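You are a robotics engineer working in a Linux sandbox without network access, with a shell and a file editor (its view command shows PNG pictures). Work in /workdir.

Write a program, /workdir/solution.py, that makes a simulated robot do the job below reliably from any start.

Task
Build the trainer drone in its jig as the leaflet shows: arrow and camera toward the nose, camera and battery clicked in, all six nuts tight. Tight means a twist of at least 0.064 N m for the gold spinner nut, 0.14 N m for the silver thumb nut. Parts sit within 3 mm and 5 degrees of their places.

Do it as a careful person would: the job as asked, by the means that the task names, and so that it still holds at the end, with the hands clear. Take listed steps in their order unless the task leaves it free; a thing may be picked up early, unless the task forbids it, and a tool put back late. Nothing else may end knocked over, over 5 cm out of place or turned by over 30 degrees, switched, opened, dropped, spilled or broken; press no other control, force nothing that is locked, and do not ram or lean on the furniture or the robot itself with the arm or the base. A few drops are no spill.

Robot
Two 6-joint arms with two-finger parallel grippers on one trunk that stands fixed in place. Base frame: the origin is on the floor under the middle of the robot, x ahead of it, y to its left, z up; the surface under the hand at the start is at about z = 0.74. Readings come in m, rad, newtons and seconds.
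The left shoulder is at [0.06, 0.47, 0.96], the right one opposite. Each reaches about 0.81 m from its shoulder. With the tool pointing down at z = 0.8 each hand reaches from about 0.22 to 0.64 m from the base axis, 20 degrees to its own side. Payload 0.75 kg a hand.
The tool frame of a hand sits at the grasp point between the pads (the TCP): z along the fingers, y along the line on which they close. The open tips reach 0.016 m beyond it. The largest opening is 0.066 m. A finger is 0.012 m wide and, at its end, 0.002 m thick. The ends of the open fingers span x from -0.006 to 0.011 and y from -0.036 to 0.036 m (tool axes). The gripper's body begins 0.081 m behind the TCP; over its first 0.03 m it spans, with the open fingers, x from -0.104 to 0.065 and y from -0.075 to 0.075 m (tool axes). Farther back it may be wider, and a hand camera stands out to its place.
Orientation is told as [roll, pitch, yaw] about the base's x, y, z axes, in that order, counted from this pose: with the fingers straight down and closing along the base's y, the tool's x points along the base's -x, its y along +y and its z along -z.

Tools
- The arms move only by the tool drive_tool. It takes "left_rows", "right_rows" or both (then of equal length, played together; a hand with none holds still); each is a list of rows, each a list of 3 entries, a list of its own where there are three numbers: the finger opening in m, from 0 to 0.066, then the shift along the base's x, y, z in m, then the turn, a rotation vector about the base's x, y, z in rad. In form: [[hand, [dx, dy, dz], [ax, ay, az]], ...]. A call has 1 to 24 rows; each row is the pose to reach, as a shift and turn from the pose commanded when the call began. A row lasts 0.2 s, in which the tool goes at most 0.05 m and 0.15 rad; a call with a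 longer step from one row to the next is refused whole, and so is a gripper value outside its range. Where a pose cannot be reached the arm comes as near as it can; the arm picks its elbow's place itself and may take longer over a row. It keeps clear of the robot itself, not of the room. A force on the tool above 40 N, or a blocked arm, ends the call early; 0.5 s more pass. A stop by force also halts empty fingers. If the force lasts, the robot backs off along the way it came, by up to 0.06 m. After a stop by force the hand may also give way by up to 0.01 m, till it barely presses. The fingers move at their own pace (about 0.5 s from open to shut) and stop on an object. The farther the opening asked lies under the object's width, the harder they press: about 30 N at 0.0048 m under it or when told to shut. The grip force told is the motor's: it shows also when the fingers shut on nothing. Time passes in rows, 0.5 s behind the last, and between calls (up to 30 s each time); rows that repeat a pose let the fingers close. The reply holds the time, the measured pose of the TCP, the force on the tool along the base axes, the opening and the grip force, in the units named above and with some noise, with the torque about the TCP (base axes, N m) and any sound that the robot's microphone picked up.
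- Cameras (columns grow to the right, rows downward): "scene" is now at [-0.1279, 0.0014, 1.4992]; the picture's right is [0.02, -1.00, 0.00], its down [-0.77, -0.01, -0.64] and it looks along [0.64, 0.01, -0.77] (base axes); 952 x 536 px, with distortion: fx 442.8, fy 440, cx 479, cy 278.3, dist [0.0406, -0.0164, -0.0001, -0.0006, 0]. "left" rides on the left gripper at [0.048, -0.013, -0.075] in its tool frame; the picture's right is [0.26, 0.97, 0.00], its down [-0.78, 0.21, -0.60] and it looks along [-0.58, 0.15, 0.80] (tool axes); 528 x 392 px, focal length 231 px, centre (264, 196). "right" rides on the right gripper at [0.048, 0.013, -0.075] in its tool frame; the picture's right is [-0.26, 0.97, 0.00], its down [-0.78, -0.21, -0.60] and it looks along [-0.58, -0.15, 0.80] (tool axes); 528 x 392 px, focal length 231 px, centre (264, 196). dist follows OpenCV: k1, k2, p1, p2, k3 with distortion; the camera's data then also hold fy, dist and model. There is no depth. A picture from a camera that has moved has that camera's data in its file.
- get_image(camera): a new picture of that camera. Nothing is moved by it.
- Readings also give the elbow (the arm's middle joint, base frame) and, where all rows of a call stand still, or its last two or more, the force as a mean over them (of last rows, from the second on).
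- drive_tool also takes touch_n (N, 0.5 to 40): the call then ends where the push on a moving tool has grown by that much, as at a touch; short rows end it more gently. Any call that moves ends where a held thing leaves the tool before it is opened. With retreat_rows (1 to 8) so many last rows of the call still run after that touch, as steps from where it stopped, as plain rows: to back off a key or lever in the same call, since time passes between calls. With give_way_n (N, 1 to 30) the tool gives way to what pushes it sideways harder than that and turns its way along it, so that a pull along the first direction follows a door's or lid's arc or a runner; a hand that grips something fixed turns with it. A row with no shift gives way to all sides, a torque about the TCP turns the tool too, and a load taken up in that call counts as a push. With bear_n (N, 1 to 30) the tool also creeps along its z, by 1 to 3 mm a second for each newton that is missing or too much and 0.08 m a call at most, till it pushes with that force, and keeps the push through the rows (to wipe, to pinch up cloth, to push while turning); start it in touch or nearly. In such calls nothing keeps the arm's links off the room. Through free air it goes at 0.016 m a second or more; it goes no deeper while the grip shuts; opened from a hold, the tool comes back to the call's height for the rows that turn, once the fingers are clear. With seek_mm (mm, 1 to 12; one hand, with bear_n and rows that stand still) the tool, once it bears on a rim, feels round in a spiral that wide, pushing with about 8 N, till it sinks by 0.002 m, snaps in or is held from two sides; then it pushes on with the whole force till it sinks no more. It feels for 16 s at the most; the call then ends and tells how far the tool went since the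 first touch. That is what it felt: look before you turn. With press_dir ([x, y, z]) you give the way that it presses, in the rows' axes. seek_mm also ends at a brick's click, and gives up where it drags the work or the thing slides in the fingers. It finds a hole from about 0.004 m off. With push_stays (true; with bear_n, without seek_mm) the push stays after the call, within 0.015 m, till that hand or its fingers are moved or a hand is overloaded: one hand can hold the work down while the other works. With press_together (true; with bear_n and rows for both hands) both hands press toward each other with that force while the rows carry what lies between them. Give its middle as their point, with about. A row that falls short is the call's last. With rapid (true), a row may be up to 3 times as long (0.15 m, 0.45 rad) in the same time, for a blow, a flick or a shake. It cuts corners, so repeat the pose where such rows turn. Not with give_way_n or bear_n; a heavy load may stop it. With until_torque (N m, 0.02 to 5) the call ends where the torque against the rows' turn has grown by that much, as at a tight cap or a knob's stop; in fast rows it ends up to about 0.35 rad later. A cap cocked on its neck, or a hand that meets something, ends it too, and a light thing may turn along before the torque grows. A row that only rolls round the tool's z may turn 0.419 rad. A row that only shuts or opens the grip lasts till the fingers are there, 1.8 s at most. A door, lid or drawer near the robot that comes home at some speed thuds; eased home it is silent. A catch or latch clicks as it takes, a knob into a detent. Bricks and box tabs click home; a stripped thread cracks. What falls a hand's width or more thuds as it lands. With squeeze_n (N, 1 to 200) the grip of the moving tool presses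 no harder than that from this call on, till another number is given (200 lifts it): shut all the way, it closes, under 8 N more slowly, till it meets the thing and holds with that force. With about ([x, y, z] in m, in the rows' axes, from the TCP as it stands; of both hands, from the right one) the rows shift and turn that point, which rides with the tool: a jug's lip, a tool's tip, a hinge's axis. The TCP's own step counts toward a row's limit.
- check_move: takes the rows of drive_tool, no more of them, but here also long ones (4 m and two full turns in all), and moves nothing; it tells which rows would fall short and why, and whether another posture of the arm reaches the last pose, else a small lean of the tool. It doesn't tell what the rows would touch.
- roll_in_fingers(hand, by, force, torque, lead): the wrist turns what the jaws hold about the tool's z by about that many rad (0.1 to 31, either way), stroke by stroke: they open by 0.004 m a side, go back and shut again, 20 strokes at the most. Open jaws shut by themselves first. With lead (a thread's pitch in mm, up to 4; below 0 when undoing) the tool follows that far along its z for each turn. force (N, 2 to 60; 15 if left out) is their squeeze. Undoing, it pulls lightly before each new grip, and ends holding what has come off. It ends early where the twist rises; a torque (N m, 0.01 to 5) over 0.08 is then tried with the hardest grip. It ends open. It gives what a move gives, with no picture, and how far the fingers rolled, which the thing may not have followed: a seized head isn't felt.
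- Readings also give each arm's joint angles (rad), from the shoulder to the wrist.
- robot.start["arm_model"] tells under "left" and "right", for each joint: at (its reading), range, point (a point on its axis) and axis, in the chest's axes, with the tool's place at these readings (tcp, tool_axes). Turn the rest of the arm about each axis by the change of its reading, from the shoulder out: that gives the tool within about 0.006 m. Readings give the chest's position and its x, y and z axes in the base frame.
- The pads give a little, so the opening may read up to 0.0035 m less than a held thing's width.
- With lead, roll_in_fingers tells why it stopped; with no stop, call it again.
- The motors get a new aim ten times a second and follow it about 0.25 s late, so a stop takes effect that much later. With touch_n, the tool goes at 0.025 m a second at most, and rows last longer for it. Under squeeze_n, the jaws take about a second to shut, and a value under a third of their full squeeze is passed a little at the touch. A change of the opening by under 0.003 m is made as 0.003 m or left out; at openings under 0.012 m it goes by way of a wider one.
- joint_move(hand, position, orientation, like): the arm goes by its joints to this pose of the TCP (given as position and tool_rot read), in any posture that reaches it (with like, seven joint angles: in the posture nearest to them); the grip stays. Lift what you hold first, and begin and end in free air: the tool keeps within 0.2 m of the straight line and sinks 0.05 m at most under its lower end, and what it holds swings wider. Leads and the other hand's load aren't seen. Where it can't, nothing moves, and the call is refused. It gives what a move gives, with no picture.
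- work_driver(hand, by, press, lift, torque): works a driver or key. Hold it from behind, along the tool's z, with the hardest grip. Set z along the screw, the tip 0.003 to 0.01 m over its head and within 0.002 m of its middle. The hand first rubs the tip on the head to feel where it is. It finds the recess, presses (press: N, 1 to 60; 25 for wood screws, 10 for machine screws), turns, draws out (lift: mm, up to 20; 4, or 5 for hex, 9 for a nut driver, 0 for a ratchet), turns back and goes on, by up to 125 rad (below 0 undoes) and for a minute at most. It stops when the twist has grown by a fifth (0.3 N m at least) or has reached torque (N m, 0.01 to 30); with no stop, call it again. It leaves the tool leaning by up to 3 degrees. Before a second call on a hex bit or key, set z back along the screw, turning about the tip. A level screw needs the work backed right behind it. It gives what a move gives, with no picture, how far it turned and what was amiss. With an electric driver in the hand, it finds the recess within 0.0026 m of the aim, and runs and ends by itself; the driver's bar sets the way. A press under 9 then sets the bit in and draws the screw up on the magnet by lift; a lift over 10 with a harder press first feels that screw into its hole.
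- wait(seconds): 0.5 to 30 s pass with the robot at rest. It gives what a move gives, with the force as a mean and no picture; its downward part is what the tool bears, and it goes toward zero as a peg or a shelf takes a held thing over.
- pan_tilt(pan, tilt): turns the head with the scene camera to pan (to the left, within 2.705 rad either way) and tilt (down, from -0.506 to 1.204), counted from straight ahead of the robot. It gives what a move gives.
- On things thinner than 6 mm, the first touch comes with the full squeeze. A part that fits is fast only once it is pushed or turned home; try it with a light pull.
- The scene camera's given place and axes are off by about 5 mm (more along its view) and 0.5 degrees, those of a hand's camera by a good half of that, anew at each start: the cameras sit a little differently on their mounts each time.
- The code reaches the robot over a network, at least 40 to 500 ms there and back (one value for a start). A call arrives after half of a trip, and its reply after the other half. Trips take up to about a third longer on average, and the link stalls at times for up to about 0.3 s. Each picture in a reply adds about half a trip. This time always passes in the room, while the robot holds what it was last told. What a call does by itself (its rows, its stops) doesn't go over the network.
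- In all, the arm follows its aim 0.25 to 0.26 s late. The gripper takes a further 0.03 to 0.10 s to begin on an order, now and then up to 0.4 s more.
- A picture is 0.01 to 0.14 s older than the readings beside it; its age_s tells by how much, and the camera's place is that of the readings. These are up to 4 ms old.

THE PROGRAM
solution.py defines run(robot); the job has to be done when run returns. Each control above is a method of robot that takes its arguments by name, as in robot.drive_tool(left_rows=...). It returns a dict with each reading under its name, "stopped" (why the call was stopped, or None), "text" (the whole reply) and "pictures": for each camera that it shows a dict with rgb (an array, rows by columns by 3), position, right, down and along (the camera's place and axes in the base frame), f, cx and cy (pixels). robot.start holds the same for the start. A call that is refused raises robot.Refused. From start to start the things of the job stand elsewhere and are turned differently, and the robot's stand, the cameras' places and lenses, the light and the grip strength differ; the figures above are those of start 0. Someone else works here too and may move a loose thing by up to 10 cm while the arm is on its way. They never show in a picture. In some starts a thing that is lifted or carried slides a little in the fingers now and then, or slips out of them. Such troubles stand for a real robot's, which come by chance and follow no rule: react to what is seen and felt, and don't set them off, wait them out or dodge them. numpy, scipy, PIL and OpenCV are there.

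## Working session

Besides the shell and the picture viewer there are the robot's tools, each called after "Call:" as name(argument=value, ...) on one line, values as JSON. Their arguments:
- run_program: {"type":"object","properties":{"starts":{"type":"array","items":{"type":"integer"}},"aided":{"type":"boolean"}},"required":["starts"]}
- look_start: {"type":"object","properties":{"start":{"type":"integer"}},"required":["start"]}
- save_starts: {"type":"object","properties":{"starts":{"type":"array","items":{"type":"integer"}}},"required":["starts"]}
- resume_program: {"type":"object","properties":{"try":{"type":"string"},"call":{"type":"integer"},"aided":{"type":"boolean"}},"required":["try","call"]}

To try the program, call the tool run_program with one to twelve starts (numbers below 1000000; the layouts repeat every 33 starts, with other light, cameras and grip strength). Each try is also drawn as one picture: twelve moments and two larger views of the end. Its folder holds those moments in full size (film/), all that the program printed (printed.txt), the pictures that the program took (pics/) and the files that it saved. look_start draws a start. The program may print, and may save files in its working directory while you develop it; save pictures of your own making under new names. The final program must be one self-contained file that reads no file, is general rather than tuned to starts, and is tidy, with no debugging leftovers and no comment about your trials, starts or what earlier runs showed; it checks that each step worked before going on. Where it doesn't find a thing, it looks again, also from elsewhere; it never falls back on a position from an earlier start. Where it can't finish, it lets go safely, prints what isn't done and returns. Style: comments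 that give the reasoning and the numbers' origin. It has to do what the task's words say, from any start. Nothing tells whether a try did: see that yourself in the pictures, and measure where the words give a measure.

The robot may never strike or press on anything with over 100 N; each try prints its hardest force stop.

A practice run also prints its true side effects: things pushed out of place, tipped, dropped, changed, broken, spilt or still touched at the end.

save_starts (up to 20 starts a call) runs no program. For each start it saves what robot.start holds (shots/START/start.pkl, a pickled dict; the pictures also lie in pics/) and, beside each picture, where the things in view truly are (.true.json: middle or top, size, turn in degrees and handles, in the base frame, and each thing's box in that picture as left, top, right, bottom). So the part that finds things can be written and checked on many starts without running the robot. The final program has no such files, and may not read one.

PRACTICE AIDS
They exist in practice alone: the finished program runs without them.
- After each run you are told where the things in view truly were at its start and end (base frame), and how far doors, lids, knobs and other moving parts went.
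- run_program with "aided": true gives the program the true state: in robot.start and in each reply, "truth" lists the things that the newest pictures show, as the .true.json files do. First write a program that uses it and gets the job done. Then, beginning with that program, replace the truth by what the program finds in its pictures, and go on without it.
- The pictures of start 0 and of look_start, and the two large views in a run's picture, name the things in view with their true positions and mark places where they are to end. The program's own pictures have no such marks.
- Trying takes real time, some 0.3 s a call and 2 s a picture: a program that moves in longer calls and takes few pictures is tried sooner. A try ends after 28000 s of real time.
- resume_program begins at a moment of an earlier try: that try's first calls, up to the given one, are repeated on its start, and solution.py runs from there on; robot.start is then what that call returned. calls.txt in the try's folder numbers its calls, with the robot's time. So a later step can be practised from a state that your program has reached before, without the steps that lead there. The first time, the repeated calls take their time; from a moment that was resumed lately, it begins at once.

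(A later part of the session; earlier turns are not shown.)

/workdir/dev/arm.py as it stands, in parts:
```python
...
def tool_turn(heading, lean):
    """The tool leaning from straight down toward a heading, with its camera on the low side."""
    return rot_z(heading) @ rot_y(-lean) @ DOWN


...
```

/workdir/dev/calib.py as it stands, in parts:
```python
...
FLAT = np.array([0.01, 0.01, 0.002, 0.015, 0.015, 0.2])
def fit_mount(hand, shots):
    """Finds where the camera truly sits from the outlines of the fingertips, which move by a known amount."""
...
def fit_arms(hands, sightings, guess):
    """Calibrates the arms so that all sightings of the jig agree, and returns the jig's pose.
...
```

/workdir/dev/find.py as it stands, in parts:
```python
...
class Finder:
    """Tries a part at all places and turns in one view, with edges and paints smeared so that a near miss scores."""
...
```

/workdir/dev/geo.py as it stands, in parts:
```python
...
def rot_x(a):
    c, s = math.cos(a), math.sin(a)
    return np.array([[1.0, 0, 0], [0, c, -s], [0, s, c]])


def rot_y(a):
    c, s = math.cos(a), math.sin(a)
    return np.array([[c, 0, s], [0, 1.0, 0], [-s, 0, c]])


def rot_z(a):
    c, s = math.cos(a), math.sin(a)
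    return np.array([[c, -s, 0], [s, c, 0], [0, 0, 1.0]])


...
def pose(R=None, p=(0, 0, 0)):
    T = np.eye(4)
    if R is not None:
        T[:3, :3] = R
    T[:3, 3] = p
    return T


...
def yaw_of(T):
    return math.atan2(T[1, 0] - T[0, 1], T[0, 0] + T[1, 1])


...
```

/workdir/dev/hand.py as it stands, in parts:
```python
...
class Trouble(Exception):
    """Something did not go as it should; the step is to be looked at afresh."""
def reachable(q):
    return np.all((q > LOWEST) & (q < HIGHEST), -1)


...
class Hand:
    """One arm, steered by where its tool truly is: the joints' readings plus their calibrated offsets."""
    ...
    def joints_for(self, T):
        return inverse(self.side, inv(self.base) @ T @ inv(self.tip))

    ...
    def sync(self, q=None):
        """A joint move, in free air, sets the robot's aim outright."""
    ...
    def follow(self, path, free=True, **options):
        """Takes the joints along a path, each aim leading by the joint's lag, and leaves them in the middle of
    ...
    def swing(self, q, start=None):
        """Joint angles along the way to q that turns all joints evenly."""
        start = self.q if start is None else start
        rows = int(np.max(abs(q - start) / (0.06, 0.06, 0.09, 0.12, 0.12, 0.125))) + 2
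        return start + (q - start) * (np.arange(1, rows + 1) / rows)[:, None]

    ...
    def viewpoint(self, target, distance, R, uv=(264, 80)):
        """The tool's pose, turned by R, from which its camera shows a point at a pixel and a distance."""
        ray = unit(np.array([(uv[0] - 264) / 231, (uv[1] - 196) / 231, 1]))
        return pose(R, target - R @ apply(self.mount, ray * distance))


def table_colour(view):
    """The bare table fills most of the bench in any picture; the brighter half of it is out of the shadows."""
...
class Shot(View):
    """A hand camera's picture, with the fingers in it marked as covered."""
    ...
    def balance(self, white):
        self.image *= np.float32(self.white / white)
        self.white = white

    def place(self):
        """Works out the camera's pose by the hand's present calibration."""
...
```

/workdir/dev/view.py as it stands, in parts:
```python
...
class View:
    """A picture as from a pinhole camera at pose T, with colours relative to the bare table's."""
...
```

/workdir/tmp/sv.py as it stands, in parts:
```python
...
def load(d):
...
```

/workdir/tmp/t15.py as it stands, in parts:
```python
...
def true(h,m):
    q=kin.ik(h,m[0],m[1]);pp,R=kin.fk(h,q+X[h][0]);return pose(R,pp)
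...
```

```bash
cd /workdir; cat dev/hand.py dev/calib.py dev/x1.py solution.py tmp/sv.py dev/dbg.py
```

```text
from find import *
#--


class Trouble(Exception):
    """Something did not go as it should; the step is to be looked at afresh."""


def reachable(q):
    return np.all((q > LOWEST) & (q < HIGHEST), -1)


def between(A, B, share):
    return pose(rot(share * turn_of(B[:3, :3] @ A[:3, :3].T)) @ A[:3, :3], A[:3, 3] + share * (B[:3, 3] - A[:3, 3]))


def gap(A, B):
    """How far apart two poses are: in m, and in rad."""
    return norm(A[:3, 3] - B[:3, 3]), norm(turn_of(A[:3, :3] @ B[:3, :3].T))


class Hand:
    """One arm, steered by where its tool truly is: the joints' readings plus their calibrated offsets."""

    def __init__(self, robot, side):
        self.robot, self.side = robot, side
        self.calibrate(np.zeros(15))
        self.trim = np.zeros((3, 6))
        self.take(robot.start)
        self.opening = WIDEST
        self.aim = self.reading
        self.synced = False
        self.told_mount = self.mount = inv(self.reading) @ camera_pose(robot.start['pictures'][side])
        self.white = None

    def calibrate(self, errors):
        """errors: the joints' offsets, a shift of the shoulder, and a shift and a turn of the tool on its wrist."""
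        self.errors, self.offsets = errors, errors[:6]
        self.base, self.tip = pose(None, errors[6:9]), pose(rot(errors[12:]), errors[9:12])

    def tool_at(self, q):
        return self.base @ forward(self.side, q) @ self.tip

    def joints_for(self, T):
        return inverse(self.side, inv(self.base) @ T @ inv(self.tip))

    def take(self, reply):
        side = self.side
        turn = Rotation.from_euler('xyz', reply[side + '_tool_rot']).as_matrix()
        self.reading = pose(turn @ DOWN, reply[side + '_position'])
        self.width, self.reply = reply[side + '_width'], reply

    @property
    def q(self):
        return inverse(self.side, self.reading) + self.offsets

    @property
    def T(self):
        return self.tool_at(self.q)

    def lag(self, q, way):
        """How far each joint comes to rest from its aim, after moving up (way 1), down (-1) or not at all (0).

        Sag and friction were measured in free air; the shoulder's both grow with the reach.
        """
        reach = norm(forward(self.side, q)[:2, 3] - SHOULDER[self.side][:2])
        sag = np.array([0, 7 + 40 * reach, 5, -1, 0.5, 0]) / 1000
        friction = np.array([2.5, 11 + 18 * reach, 5, 2, 4.5, 2.2]) / 1000
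        return sag - way * friction + self.trim[np.rint(way).astype(int), range(6)]

    def send(self, aims, **options):
        """Plays a list of aims for the joints. Returns why it was stopped, or None."""
        poses, last = [], self.aim
        for q in aims:
            T = forward(self.side, q - self.offsets)
            shift, turn = gap(T, last)
            # A row may take 0.05 m and 0.15 rad.
            rows = int(max(shift / 0.048, turn / 0.145)) + 1
            poses += [between(last, T, (k + 1) / rows) for k in range(rows)]
            last = T
        for first in range(0, len(poses), 24):
            chunk = poses[first:first + 24]
            rows = [[self.opening, (T[:3, 3] - self.aim[:3, 3]).tolist(), turn_of(T[:3, :3] @ self.aim[:3, :3].T).tolist()]
                    for T in chunk]
            self.take(self.robot.drive_tool(**{self.side + '_rows': rows}, **options))
            self.aim = chunk[-1]
            if self.reply['stopped']:
                print('STOP', self.side, self.reply['text'])
                self.lose_aim()
                return self.reply['stopped']
        return None

    def lose_aim(self):
        """After a stop the robot's aim is not known; it can only lie within the joints' slack."""
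        self.aim = forward(self.side, self.q - self.offsets - self.lag(self.q, np.zeros(6)))
        self.synced = False

    def sync(self, q=None):
        """A joint move, in free air, sets the robot's aim outright."""
        q = self.q if q is None else q
        aim = q - self.offsets - self.lag(q, np.zeros(6))
        T = forward(self.side, aim)
        self.take(self.robot.joint_move(hand=self.side, position=T[:3, 3].tolist(), like=np.insert(aim, 2, 0).tolist(),
                                        orientation=Rotation.from_matrix(T[:3, :3] @ DOWN).as_euler('xyz').tolist()))
        self.aim, self.synced = T, not self.reply['stopped']

    def follow(self, path, free=True, **options):
        """Takes the joints along a path, each aim leading by the joint's lag, and leaves them in the middle of
        their slack, where they don't creep. Free moves also refine the lags."""
        start, way, aims = self.q, np.zeros(6), []
        path = np.vstack([start, path])
        moves = np.ptp(path, axis=0) > 0.0008
        for before, q in zip(path, path[1:]):
            way = np.where(moves & (abs(q - before) > 1e-5), np.sign(q - before), way)
            if not aims:
                aims.append(start - self.lag(start, 0.8 * way))
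            aims.append(q - self.lag(q, way))
        stopped = self.send(aims + [aims[-1]] * 2 + [path[-1] - self.lag(path[-1], np.zeros(6))], **options)
        if free and not stopped and self.synced:
            gain = np.array([0.15, 0.35, 0.08, 0.08, 0.08, 0.08]) * (way != 0)
            self.trim[way.astype(int), range(6)] += gain * np.clip(self.q - path[-1], -0.01, 0.01)
        return stopped

    def line(self, goal, speed=0.1, start=None):
        """Joint angles along the straight way to a pose, row by row, slowing toward the end."""
        start = self.T if start is None else start
        shift, turn = gap(goal, start)
        rows = int(1.5 * max(shift, 0.2 * turn) / (0.2 * speed)) + 1
        shares = np.sin(np.arange(1, rows + 1) / rows * math.pi / 2)
        return self.joints_for(np.array([between(start, goal, s) for s in shares]))

    def go(self, goal, speed=0.1, **options):
        return self.follow(self.line(goal, speed), **options)

    def swing(self, q, start=None):
        """Joint angles along the way to q that turns all joints evenly."""
        start = self.q if start is None else start
        rows = int(np.max(abs(q - start) / (0.06, 0.06, 0.09, 0.12, 0.12, 0.125))) + 2
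        return start + (q - start) * (np.arange(1, rows + 1) / rows)[:, None]

    def settle(self, goal, within, tries=5, point=(0, 0, 0), height=1.5 * MM):
        """Nudges the tool until a point that rides with it is near enough to its goal. Returns the miss across."""
        for k in range(tries + 1):
            miss = apply(self.T, point) - apply(goal, point)
            if (norm(miss[:2]) < within and abs(miss[2]) < height) or k == tries:
                return norm(miss[:2])
            if self.go(goal, 0.03):
                raise Trouble('the hand was stopped')

    def set_opening(self, opening, rows=4, **options):
        self.opening = float(np.clip(opening, 0, WIDEST))
        self.take(self.robot.drive_tool(**{self.side + '_rows': [[self.opening, [0, 0, 0], [0, 0, 0]]] * rows}, **options))
        if self.reply['stopped']:
            print('STOP', self.side, self.reply['text'])
            self.lose_aim()

    def look(self):
        return Shot(self, self.robot.get_image(camera=self.side)['pictures'][self.side])

    def viewpoint(self, target, distance, R, uv=(264, 80)):
        """The tool's pose, turned by R, from which its camera shows a point at a pixel and a distance."""
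        ray = unit(np.array([(uv[0] - 264) / 231, (uv[1] - 196) / 231, 1]))
        return pose(R, target - R @ apply(self.mount, ray * distance))


def table_colour(view):
    """The bare table fills most of the bench in any picture; the brighter half of it is out of the shadows."""
    grid = np.stack([*np.meshgrid(np.arange(0.28, 0.72, 0.01), np.arange(-0.5, 0.5, 0.01)), np.full((100, 44), TABLE)], -1)
    uv = view.pixels(grid)
    colours = view.colours(uv)[view.shows(uv)]
    light = colours.mean(1)
    return np.median(colours[light >= np.median(light)], 0) if len(light) > 100 else None


class Shot(View):
    """A hand camera's picture, with the fingers in it marked as covered."""

    def __init__(self, hand, picture):
        super().__init__(picture, 1.0)
        self.hand, self.width, self.white = hand, hand.width, 1.0
        self.joints = inverse(hand.side, self.T @ inv(hand.told_mount))
        self.fingers = Shape(finger_solids(hand.width))
        self.place()
        self.table = table_colour(self)
        if hand.white is not None:
            self.balance(hand.white)

    def balance(self, white):
        self.image *= np.float32(self.white / white)
        self.white = white

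    def place(self):
        """Works out the camera's pose by the hand's present calibration."""
        self.tool = self.hand.tool_at(self.joints + self.hand.offsets)
        self.T = self.tool @ self.hand.mount
        self.covered[:] = 0
        for low, high, _, _ in self.fingers.solids:
            uv = np.clip(self.pixels(apply(self.tool, np.vstack([low, high]))), -9999, 9999)
            cv2.fillConvexPoly(self.covered, cv2.convexHull(np.rint(uv).astype(np.int32)), 1)
        self.covered = cv2.dilate(self.covered, np.ones((5, 5), np.uint8))

    def bare(self, T=None):
        """The same picture with nothing marked as covered, for things that lie in front of the fingers."""
        view = copy.copy(self)
        view.covered, view.T = np.zeros_like(self.covered), self.T if T is None else T
        return view
from hand import *
from scipy.optimize import least_squares
#--
FLAT = np.array([0.01, 0.01, 0.002, 0.015, 0.015, 0.2])


def fit_mount(hand, shots):
    """Finds where the camera truly sits from the outlines of the fingertips, which move by a known amount."""
    views, outlines = [shot.bare(hand.told_mount) for shot in shots], []
    for view in views:
        o = Outline(view, view.fingers, np.eye(4), [], 100)
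        # Only the straight last 34 mm of a finger are modelled well.
        o.weight = o.weight * (o.points[:, 2] > -18 * MM)
        o.search(24)
        outlines.append(o)
    steps = np.arange(-8, 8.1) * MM
    shifts = np.stack(np.meshgrid(steps, steps, steps), -1).reshape(-1, 3)
    score = -0.5 * (norm(shifts) / 0.003) ** 2
    for o in outlines:
        k = o.weight > 0
        moves = shifts @ o.jacobian(o.points, 0)[k, :3].T
        score += (o.worth[k] * np.exp(-0.5 * ((o.found[k] - moves[..., None]) / 2) ** 2)).max(2).sum(1)
    T, stiffness = pose(None, shifts[score.argmax()]), np.diag(1 / np.array([0.003] * 3 + [0.006] * 3) ** 2)
    for reach in (5, 4, 3, 2, 2):
        H, g = stiffness.copy(), -stiffness @ np.r_[T[:3, 3], turn_of(T)]
        for view in views:
            o = Outline(view, view.fingers, T, [], 300)
            o.search(reach)
            points, spread = apply(T, o.points), 0.4 * reach
            miss, trust = o.pull(points, spread)
            J = o.jacobian(points, T[:3, 3])
            w = trust * o.weight * (o.points[:, 2] > -18 * MM) * min(1.0, o.step / 6) / spread ** 2
            H += J.T @ (J * w[:, None])
            g += J.T @ (miss * w)
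        d = np.linalg.solve(H, g)
        T = shifted(turned(T, rot(d[3:]), T[:3, 3]), d[:3])
    return inv(T) @ hand.told_mount


# How large the errors of an arm may be: the large joints are off by a degree, the wrist's by three.
ARM_ERRORS = np.array([0.025, 0.012, 0.015, 0.06, 0.06, 0.06] + [0.003] * 3 + [0.0015] * 3 + [0.005] * 3)


def fit_arms(hands, sightings, guess):
    """Calibrates the arms so that all sightings of the jig agree, and returns the jig's pose.

    A sighting is a hand, its joints' readings and the jig's pose in the frame of its camera.
    guess is where the scene camera saw the jig.
    """
    def misses(x):
        for hand, errors in zip(hands, x[3:].reshape(-1, 15)):
            hand.calibrate(errors.copy())
        back = inv(pose(rot_z(x[2]), (x[0], x[1], TABLE)))
        E = np.array([back @ hand.tool_at(q + hand.offsets) @ hand.mount @ seen for hand, q, seen in sightings])
        # A sighting is good to some 0.5 mm and 3 mrad, the scene camera to 8 mm and 6 mrad.
        return np.r_[E[:, :3, 3].ravel() / 0.0005, Rotation.from_matrix(E[:, :3, :3]).as_rotvec().ravel() / 0.003,
                     x[3:] / np.tile(ARM_ERRORS, len(hands)), (x[:3] - first[:3]) / (0.008, 0.008, 0.006)]

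    first = np.r_[guess[:2, 3], yaw_of(guess), np.concatenate([hand.errors for hand in hands])]
    x = least_squares(misses, first, x_scale=0.01, max_nfev=8).x
    x = least_squares(misses, x, x_scale=0.01, max_nfev=8, loss='soft_l1', f_scale=2.0).x
    fit_arms.res = misses(x)[:6 * len(sightings)].reshape(2, -1, 3)
    return pose(rot_z(x[2]), (x[0], x[1], TABLE))
from calib import *
import pickle,time
np.set_printoptions(precision=4,suppress=True,linewidth=200)
def park_q(h): return inverse(h.side,pose(tool_turn(0.3*MIRROR[h.side],0),SHOULDER[h.side]+[0.22,0.0,0.03]))
def run(robot):
    hands=[Hand(robot,s) for s in('left','right')];D=dict(shots=[])
    rec=lambda h,p,tag:D['shots'].append((h.side,p,h.width,tag))
    def look(h,tag):
        o=robot.get_image(camera=h.side);p=o['pictures'][h.side];rec(h,p,tag);D.setdefault('truth',[]).append(o.get('truth'));return Shot(h,p)
    for h in hands: h.sync(park_q(h))
    robot.pan_tilt(pan=0,tilt=0.9)
    o=robot.get_image(camera='scene');p=o['pictures']['scene'];D['scene']=p;D['truth0']=o.get('truth')
    v=View(p,1.0);v=View(p,table_colour(v))
    jig=max((fit([v],JIG.shape,T,[],FLAT) for sc,T in Finder(v).guesses(JIG,np.eye(3),(0.45,0),(0.3,0.45),4)),key=lambda x:x[1])[0]
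    S=[];c=jig[:3,3]+[0,0,0.02]
    try:
      for h in hands:
        s=MIRROR[h.side];rad=math.atan2(*(c-SHOULDER[h.side])[1::-1]);shots=[];seen=[]
        for k,(hd,ln,d,roll) in enumerate([(0,.45,.30,0),(-.7,.45,.26,.2),(-1.4,.2,.26,-.3),(0,.75,.24,0),(0,.3,.2,0),(.7,.45,.26,-.2),(1.4,.2,.26,.3),(.3,.9,.32,0)]):
            for extra in np.arange(0,1,0.05):
                R=rot((extra)*np.array([math.sin(rad),-math.cos(rad),0]))@rot_z(rad+s*hd)@rot_y(-ln)@rot_x(s*roll)@DOWN
                T=h.viewpoint(c,d,R,(264,90));q=inverse(h.side,T)
                if reachable(q) and T[2,3]>0.86: break
            else: print('skip',k);continue
            h.opening=WIDEST if k not in(2,6) else 0.03
            h.follow(h.swing(q));sh=look(h,'jig');shots.append(sh)
            h.white=np.median([x.table for x in shots if x.table is not None],0)
            for x in shots: x.balance(h.white)
            G=[jig]+[T for sc,T in Finder(sh).guesses(JIG,np.eye(3),jig[:2,3],0.16,2)]
            T,m,n=max((fit([sh],JIG.shape,T,[],[.02]*3+[.08]*3,(10,6,3,2)) for T in G),key=lambda x:x[1])
            print(h.side,k,round(extra,2),round(m,2),int(n),(T[:3,3]-jig[:3,3])*1e3,((h.q-q)*1e3).round(0))
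            if m>0.55:
                seen.append((sh.joints,inv(sh.T)@T));jig=fit_offsets(hands,S+[(h,q,h.mount@t) for q,t in seen],jig)
        h.mount=fit_mount(h,shots);S+=[(h,q,h.mount@t) for q,t in seen];jig=fit_offsets(hands,S,jig)
        print('mount',(h.mount@inv(h.told_mount))[:3,3]*1e3,turn_of(h.mount@inv(h.told_mount))*1e3,'off',h.offsets,'jig',jig[:2,3],yaw_of(jig));print(fit_offsets.res.std(0))
        h.opening=WIDEST
        for x in(0.26,0.35,0.44,0.53,0.62,0.72):
            for ln in np.arange(0,1.2,0.05):
                T=h.viewpoint(np.array([x,-s*0.36,TABLE]),0.27,tool_turn(0.2*s,ln),(264,70));q=inverse(h.side,T)
                if reachable(q) and q[2]>0.8: break
            h.follow(h.swing(q));look(h,'survey')
        for x in(0.36,0.27):
            for ln in np.arange(0,1.2,0.05):
                T=h.viewpoint(np.array([x,-s*0.05,TABLE]),0.27,tool_turn(0.2*s,ln),(264,70));q=inverse(h.side,T)
                if reachable(q) and q[2]>0.8: break
            h.follow(h.swing(q));look(h,'survey')
        # precision test
        for (dx,ln) in((0.0,0.7),(-0.09,0.35)):
            G=pose(tool_turn(rad,ln),c+[dx,0,0.09])
            if not reachable(inverse(h.side,G)): continue
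            h.follow(h.swing(inverse(h.side,shifted(G,[0,0,0.03]))));E=[]
            for k in range(3):
                h.go(shifted(G,[0,0,0.03]));h.go(G)
                for j in range(4):
                    E.append(np.r_[rot_z(-rad)@(h.T[:3,3]-G[:3,3]),turn_of(h.T@inv(G))]*1e3);h.go(G,0.03)
                h.go(shifted(G,[0,0,-0.004]),0.02);E.append(np.r_[rot_z(-rad)@(h.T[:3,3]-G[:3,3]+[0,0,.004]),turn_of(h.T@inv(G))]*1e3)
            D.setdefault('E',[]).append(np.array(E).reshape(3,5,6))
        h.follow(h.swing(park_q(h)))
      D['cal']={h.side:(h.offsets,h.mount,h.told_mount,h.white,h.trim) for h in hands};D['jig']=jig
    finally: pickle.dump(D,open('d.pkl','wb'))
import sys;sys.path.insert(0,'/workdir/dev')
import contextlib,time,x1
def run(robot):
  t=time.time()
  with contextlib.redirect_stdout(open('out.txt','w')): x1.run(robot)
  print('real',time.time()-t,time.process_time())
import sys;sys.path.insert(0,'dev')
from dbg import *;from calib import *
import json,time
def load(d):
    D=pickle.load(open(d+'/d.pkl','rb'));s=int(d.split('start')[-1])%33
    class Rb: start=pickle.load(open(f'shots/{s}/start.pkl','rb'))
    H={h:Hand(Rb,h) for h in D['cal']};S=[]
    for h in H:
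        off,H[h].mount,H[h].told_mount,H[h].white=D['cal'][h][:4];H[h].calibrate(np.r_[off,np.zeros(15-len(off))])
    for h,p,w,tag in D['shots']: H[h].width=w;S.append(Shot(H[h],p));S[-1].tag=tag
    v=View(D['scene'],1.0);v=View(D['scene'],table_colour(v))
    return D,H,S,v
def mosaic(S,res=0.0012):
    g=np.stack([*np.meshgrid(np.arange(.72,-.72,-res),np.arange(.88,.15,-res))[::-1]],-1);g=np.dstack([g,np.full(g.shape[:2],.745)])
    im=np.zeros(g.shape,np.float32);best=np.full(g.shape[:2],9.)
    for v in S:
        uv=v.pixels(g);d=norm(g-v.eye);d=d*d/(v.eye[2]-.74);k=v.shows(uv)&(d<best);im[k]=v.colours(uv)[k];best[k]=d[k]
    return np.clip(im[...,::-1]*165,0,255).astype(np.uint8).copy(),best
if __name__=='__main__':
    D,H,S,v=load(glob.glob('runs/009*')[0]);cv2.imwrite('tmp/m.png',mosaic(S)[0])
from view import *
import pickle,sys,glob
sys.path.insert(0,'/workdir/tmp')
from mont import mont
np.set_printoptions(precision=4,suppress=True,linewidth=200)
def draw(view,bodies,sc=2,crop=None,others=[],label='',pad=12):
    im=np.clip(view.image[...,::-1]*165,0,255).astype(np.uint8)
    O=[Outline(view,s,T,[b for b in bodies if b[1] is not T]+others,1500) for s,T in bodies]
    if crop=='auto':
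        uv=np.vstack([o.uv for o in O]+[np.zeros((0,2))])
        crop=None if len(uv)==0 else np.r_[np.maximum(uv.min(0)-pad,0),np.minimum(uv.max(0)+pad,view.size)].astype(int)
    if crop is None: crop=(0,0,*view.size)
    if sc>20: sc=sc/max(crop[2]-crop[0],crop[3]-crop[1])
    im=cv2.resize(im[crop[1]:crop[3],crop[0]:crop[2]],None,fx=sc,fy=sc,interpolation=cv2.INTER_CUBIC)
    for o,col in zip(O,[(0,255,0),(255,0,255),(255,255,0),(0,255,255)]*9):
        for u in o.uv:
            u=np.rint((u-crop[:2]+0.5)*sc-0.5).astype(int)
            if 0<=u[0]<im.shape[1] and 0<=u[1]<im.shape[0]: im[u[1],u[0]]=col; im[u[1],u[0]-1]=col if sc>3 else im[u[1],u[0]-1]
    cv2.putText(im,str(label),(3,12),0,0.4,(0,0,255),1)
    return im
def loadpics(run):
    return [l for l in pickle.load(open(glob.glob(f'/workdir/runs/{run}*')[0]+'/log.pkl','rb')) if l[1].startswith('pic')]
def finger_cover(L,h):
    a=np.max([l[2]['rgb'].max(2) for l in L if l[0]==h],0);m=(np.percentile([l[2]['rgb'].max(2) for l in L if l[0]==h],80,axis=0)<75).astype(np.uint8)
    m=cv2.morphologyEx(m,cv2.MORPH_CLOSE,np.ones((9,9)));return cv2.dilate(m,np.ones((7,7)))
def align(v,S,T,others=[],rng=24,st=6,top=6,sd=[.01,.01,.01,.08,.08,.08],rolls=(-0.05,0,0.05)):
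    """coarse: turn about the camera to maximise paint likeness"""
    o=Outline(v,S,T,others,400);P=apply(T,o.points);res=[]
    for r in rolls:
      for du in range(-rng,rng+1,st):
        for dv in range(-rng,rng+1,st):
            R=rot(v.T[:3,:3]@[dv/v.f,du/v.f,r]);uv=v.pixels((P-v.eye)@R.T+v.eye)
            c=v.colours(np.stack([uv-2*o.across,uv+2*o.across]));k=(o.paints!=UNKNOWN)
            w=1+3*(SCATTER[o.paints]>0.2)+2*(LIGHT[o.paints]<0.5)
            res.append(((likeness(c,o.paints)*w*k).sum(),turned(T,R,v.eye)))
    res.sort(key=lambda x:-x[0])
    out=[fit([v],S,t,others,sd,(8,5,3,2)) for _,t in res[:top]]
    return max(out,key=lambda x:x[1])
def bundle(build,p,free,views,Ts,iters=6,reach=(4,3,2,2,2,2),prior=3.0,others=None,ties=None):
    p=dict(p);p0=dict(p);Ts=list(Ts);n=len(free)
    for it in range(iters):
        S=Shape(build(p));D=[Shape(build({**p,k:p[k]+0.01})) for k in free]
        H=np.eye(n)/prior**2;g=np.array([p0[k]-p[k] for k in free])/prior**2;keep=[];rs=[]
        for i,(v,T) in enumerate(zip(views,Ts)):
            o=Outline(v,S,T,others[i] if others else [],600);r=reach[min(it,len(reach)-1)];o.search(r)
            P=apply(T,o.points);sp=max(0.6,0.35*r);gap,tr=o.pull(P,sp);c=apply(T,S.middle);J=o.jacobian(P,c)
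            Jp=np.array([((((d.a+0)[o.edge]*(1-o.share[:,None])+d.b[o.edge]*o.share[:,None])-o.points)@T[:3,:3].T*J[:,:3]).sum(1)/0.01 for d in D]).T
            w=tr*o.weight*min(1,o.step/6)/(0.7*sp)**2
            A=J.T@(J*w[:,None])+np.diag([1e4]*3+[1e2]*3);B=J.T@(Jp*w[:,None]);a=J.T@(gap*w)
            if ties is not None:
                Tm=ties if np.ndim(ties) else pose(rot_z(np.median([yaw_of(t@inv(Ts[0])) for t in Ts])+yaw_of(Ts[0])),[*np.median([t[:2,3] for t in Ts],0),ties]);K=np.diag(1/np.array([.0004]*3+[.004,.004,.004])**2);A=A+K;a=a+K@np.r_[apply(Tm,S.middle)-c,turn_of(Tm@inv(T))]
            Ai=np.linalg.inv(A)
            H+=Jp.T@(Jp*w[:,None])-B.T@Ai@B;g+=Jp.T@(gap*w)-B.T@Ai@a;keep.append((Ai,B,a,c));rs.append((tr@o.weight/o.weight.sum(),np.sqrt((gap**2*w).sum()/w.sum())))
        d=np.linalg.solve(H,g)
        for k,x in zip(free,d): p[k]+=x
        for i,(Ai,B,a,c) in enumerate(keep):
            e=Ai@(a-B@d);Ts[i]=shifted(turned(Ts[i],rot(e[3:]),c),e[:3])
        S=Shape(build(p))
        if ties is None: Ts=[fit([v],S,T,others[i] if others else [],[.01]*3+[.1]*3,(2,))[0] for i,(v,T) in enumerate(zip(views,Ts))]
    sd=np.sqrt(np.diag(np.linalg.inv(H)))
    print(' '.join(f'{k}={p[k]:.2f}({s:.2f})' for k,s in zip(free,sd)));print('match',np.round(np.array(rs)[:,0],2),'rms',np.mean(rs,0)[1].round(2))
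    return p,Ts
```

View /workdir/start0/pics/000_scene.png

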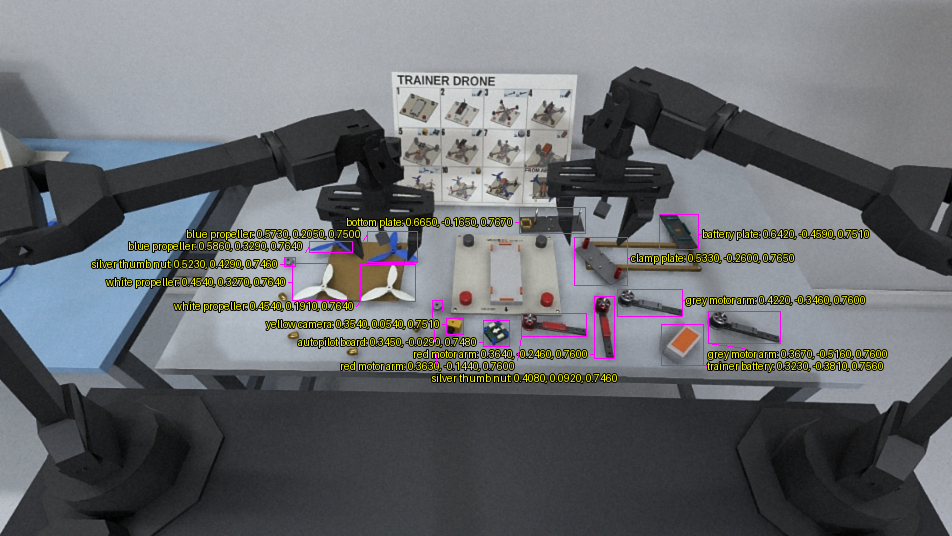

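```bash
cd /workdir; python -c "
import json
d=json.load(open('shots/0/pics/000_scene.true.json'))
print(type(d))
for t in (d if isinstance(d,list) else d.get('things',d)): print(t)
" | cut -c1-330; ls shots/0 shots/0/pics; cat tmp/tab.py
```

```text
<class 'dict'>
{'name': 'bottom plate', 'centre': [0.665, -0.165, 0.767], 'size': [0.056, 0.152, 0.054], 'yaw': -176.0, 'tilt': 0, 'foot_top_z': [0.74, 0.794], 'box': [519, 207, 585, 233]}
{'name': 'red motor arm', 'centre': [0.364, -0.246, 0.76], 'size': [0.129, 0.031, 0.041], 'yaw': -1.0, 'tilt': 0, 'foot_top_z': [0.74, 0.781], 'box': [594, 296, 614, 358]}
{'name': 'red motor arm', 'centre': [0.363, -0.144, 0.76], 'size': [0.129, 0.031, 0.041], 'yaw': 82.0, 'tilt': 0, 'foot_top_z': [0.74, 0.781], 'box': [521, 313, 586, 336]}
{'name': 'grey motor arm', 'centre': [0.422, -0.346, 0.76], 'size': [0.129, 0.031, 0.041], 'yaw': 76.0, 'tilt': 0, 'foot_top_z': [0.74, 0.781], 'box': [617, 289, 682, 316]}
{'name': 'grey motor arm', 'centre': [0.367, -0.516, 0.76], 'size': [0.129, 0.031, 0.041], 'yaw': 72.0, 'tilt': 0, 'foot_top_z': [0.74, 0.781], 'box': [708, 311, 780, 343]}
{'name': 'clamp plate', 'centre': [0.533, -0.26, 0.765], 'size': [0.048, 0.122, 0.031], 'yaw': -58.0, 'tilt': 0, 'foot_top_z': [0.75, 0.781], 'box': [574, 237, 627, 285]}
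{'name': 'autopilot board', 'centre': [0.345, -0.029, 0.748], 'size': [0.038, 0.038, 0.017], 'yaw': -146.0, 'tilt': 0, 'foot_top_z': [0.74, 0.757], 'box': [483, 320, 509, 346]}
{'name': 'battery plate', 'centre': [0.642, -0.459, 0.751], 'size': [0.044, 0.126, 0.01], 'yaw': -84.0, 'tilt': 5, 'foot_top_z': [0.74, 0.762], 'box': [659, 214, 698, 249]}
{'name': 'white propeller', 'centre': [0.454, 0.327, 0.764], 'size': [0.098, 0.111, 0.007], 'yaw': 0.0, 'tilt': 0, 'foot_top_z': [0.76, 0.767], 'box': [292, 263, 347, 300]}
{'name': 'blue propeller', 'centre': [0.586, 0.329, 0.764], 'size': [0.098, 0.111, 0.007], 'yaw': 0.0, 'tilt': 0, 'foot_top_z': [0.76, 0.767], 'box': [309, 241, 352, 252]}
{'name': 'white propeller', 'centre': [0.454, 0.191, 0.764], 'size': [0.098, 0.111, 0.007], 'yaw': 0.0, 'tilt': 0, 'foot_top_z': [0.76, 0.767], 'box': [360, 264, 415, 301]}
{'name': 'blue propeller', 'centre': [0.573, 0.205, 0.75], 'size': [0.098, 0.111, 0.007], 'yaw': 6.0, 'tilt': 0, 'foot_top_z': [0.746, 0.753], 'box': [367, 231, 417, 262]}
{'name': 'yellow camera', 'centre': [0.354, 0.054, 0.751], 'size': [0.022, 0.027, 0.027], 'yaw': 157.0, 'tilt': 90, 'foot_top_z': [0.74, 0.762], 'box': [446, 318, 463, 334]}
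{'name': 'silver thumb nut', 'centre': [0.408, 0.092, 0.746], 'size': [0.02, 0.02, 0.013], 'yaw': 147.0, 'tilt': 0, 'foot_top_z': [0.74, 0.753], 'box': [432, 300, 442, 311]}
{'name': 'silver thumb nut', 'centre': [0.523, 0.429, 0.746], 'size': [0.02, 0.02, 0.013], 'yaw': -35.0, 'tilt': 0, 'foot_top_z': [0.74, 0.753], 'box': [284, 257, 295, 266]}
{'name': 'trainer battery', 'centre': [0.323, -0.381, 0.756], 'size': [0.035, 0.072, 0.032], 'yaw': 45.0, 'tilt': 0, 'foot_top_z': [0.74, 0.772], 'box': [661, 324, 703, 365]}
shots/0:
pics
start.pkl

shots/0/pics:
000_left.json
000_left.png
000_left.true.json
000_right.json
000_right.png
000_right.true.json
000_scene.json
000_scene.png
000_scene.true.json
import json,collections,numpy as np
D=collections.defaultdict(list)
for s in range(33):
    seen={}
    for c in ('scene','left','right'):
        for t in json.load(open(f'shots/{s}/pics/000_{c}.true.json'))['things']:
            seen[(t['name'],tuple(t['centre']))]=t
    for (n,c),t in seen.items(): D[n].append((s,t))
for n,l in D.items():
    print('==',n,len(l),set(tuple(t['size']) for s,t in l), set(k for s,t in l for k in t))
    print('; '.join(f"{s}:{t['centre'][0]:.2f},{t['centre'][1]:.2f},{t['foot_top_z'][0]:.3f} y{t['yaw']:.0f} t{t['tilt']}" for s,t in l if 'prop' not in n or t['foot_top_z'][0]<0.755 or t['tilt']>0))
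```

```bash
cd /workdir; cat >> dev/calib.py <<'EOF'


def park(hand):
    """The joints with the hand drawn in beside the bench, out of the scene camera's and the other hand's way."""
    return hand.joints_for(pose(tool_turn(0.3 * MIRROR[hand.side], 0), SHOULDER[hand.side] + (0.22, 0, 0.03)))


def bearing(hand, point):
    return math.atan2(*(point[:2] - SHOULDER[hand.side][:2])[::-1])


def outlook(hand, target, distance, R, uv, lowest):
    """The joints for a look at a point: the tool turned by R, and leaning out as far as the reach demands."""
    out = bearing(hand, target)
    for lean in np.arange(0, 1.2, 0.05):
        T = hand.viewpoint(target, distance, rot(lean * np.array([math.sin(out), -math.cos(out), 0])) @ R, uv)
        q = hand.joints_for(T)
        if reachable(q) and q[2] > 0.8 and T[2, 3] > lowest:
            return q
    return None


# Looks at the jig that turn every joint: heading, lean and roll (rad), distance (m), and the fingers' opening.
JIG_LOOKS = [(0, 0.45, 0, 0.30, WIDEST), (-0.7, 0.45, 0.2, 0.26, WIDEST), (-1.4, 0.2, -0.3, 0.26, 0.03),
             (0, 0.75, 0, 0.24, WIDEST), (0, 0.3, 0, 0.20, 0.045), (0.7, 0.45, -0.2, 0.26, WIDEST),
             (1.4, 0.2, 0.3, 0.26, 0.03), (0.3, 0.9, 0, 0.32, WIDEST)]


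def calibrate(hands, guess):
    """Has each hand look at the jig from all round. Returns the jig's pose and the pictures."""
    jig, seen, taken = guess, [], []
    for hand in hands:
        s, middle, shots = MIRROR[hand.side], jig[:3, 3] + 0.02 * UP, []
        for heading, lean, roll, distance, opening in JIG_LOOKS:
            R = rot_z(bearing(hand, middle) + s * heading) @ rot_y(-lean) @ rot_x(s * roll) @ DOWN
            q = outlook(hand, middle, distance, R, (264, 90), TABLE + 0.12)
            if q is None:
                continue
            hand.opening = opening
            hand.follow(hand.swing(q))
            shot = hand.look()
            shots.append(shot)
            hand.white = np.median([x.table for x in shots if x.table is not None], 0)
            for x in shots:
                x.balance(hand.white)
            guesses = [jig] + [T for _, T in Finder(shot).guesses(JIG, np.eye(3), jig[:2, 3], 0.16, 2)]
            T, match, _ = max((fit([shot], JIG.shape, T, [], [0.02] * 3 + [0.08] * 3, (10, 6, 3, 2)) for T in guesses),
                              key=lambda found: found[1])
            if match > 0.5:
                seen.append((hand, shot.joints, inv(shot.T) @ T))
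                jig = fit_arms(hands, seen, guess)
        if sum(h is hand for h, _, _ in seen) < 3:
            raise Trouble(f'the {hand.side} hand does not see the jig')
        hand.mount, hand.opening = fit_mount(hand, shots), WIDEST
        jig = fit_arms(hands, seen, guess)
        taken += shots
        hand.follow(hand.swing(park(hand)))
    for shot in taken:
        shot.place()
    return jig, taken
EOF
cat > dev/x2.py <<'EOF'
from calib import *
import pickle,time
np.set_printoptions(precision=4,suppress=True,linewidth=200)
def run(robot):
    hands=[Hand(robot,s) for s in('left','right')];D=dict(shots=[],truth=[]);tag=['jig']
    def look(h):
        o=robot.get_image(camera=h.side);p=o['pictures'][h.side];D['shots'].append((h.side,p,h.width,tag[0]));D['truth'].append(o.get('truth'));return Shot(h,p)
    Hand.look=look
    for h in hands: h.sync(park(h))
    robot.pan_tilt(pan=0,tilt=0.9)
    o=robot.get_image(camera='scene');p=o['pictures']['scene'];D['scene']=p;D['truth0']=o.get('truth')
    v=View(p,1.0);v=View(p,table_colour(v))
    jig0=max((fit([v],JIG.shape,T,[],FLAT) for sc,T in Finder(v).guesses(JIG,np.eye(3),(0.45,0),(0.3,0.45),4)),key=lambda x:x[1])[0]
    try:
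      jig,shots=calibrate(hands,jig0);tag[0]='survey'
      print('jig',jig[:2,3],yaw_of(jig),jig0[:2,3],len(fit_arms.res[0]),fit_arms.res.std(1).ravel().round(2))
      for h in hands:
        s=MIRROR[h.side];print(h.errors*1e3)
        for x,y in [(0.25,.36),(0.34,.36),(.43,.36),(.52,.36),(.61,.36),(.71,.36),(.68,.05),(.36,.05),(.27,.05)]:
            q=outlook(h,np.array([x,-s*y,TABLE]),0.27,tool_turn(0.2*s,0),(264,70),TABLE+.12)
            if q is None: print('skip',x,y);continue
            h.follow(h.swing(q));h.look()
        h.follow(h.swing(park(h)))
      D['cal']={h.side:(h.errors,h.mount,h.told_mount,h.white,h.trim) for h in hands};D['jig']=jig;D['jig0']=jig0
      o=robot.get_image(camera='scene');D['scene2']=o['pictures']['scene'];D['truth2']=o.get('truth')
    finally: pickle.dump(D,open('d.pkl','wb'))
EOF
sed -i 's/x1/x2/g' solution.py; cat solution.py
```

```text
import sys;sys.path.insert(0,'/workdir/dev')
import contextlib,time,x2
def run(robot):
  t=time.time()
  with contextlib.redirect_stdout(open('out.txt','w')): x2.run(robot)
  print('real',time.time()-t,time.process_time())
```

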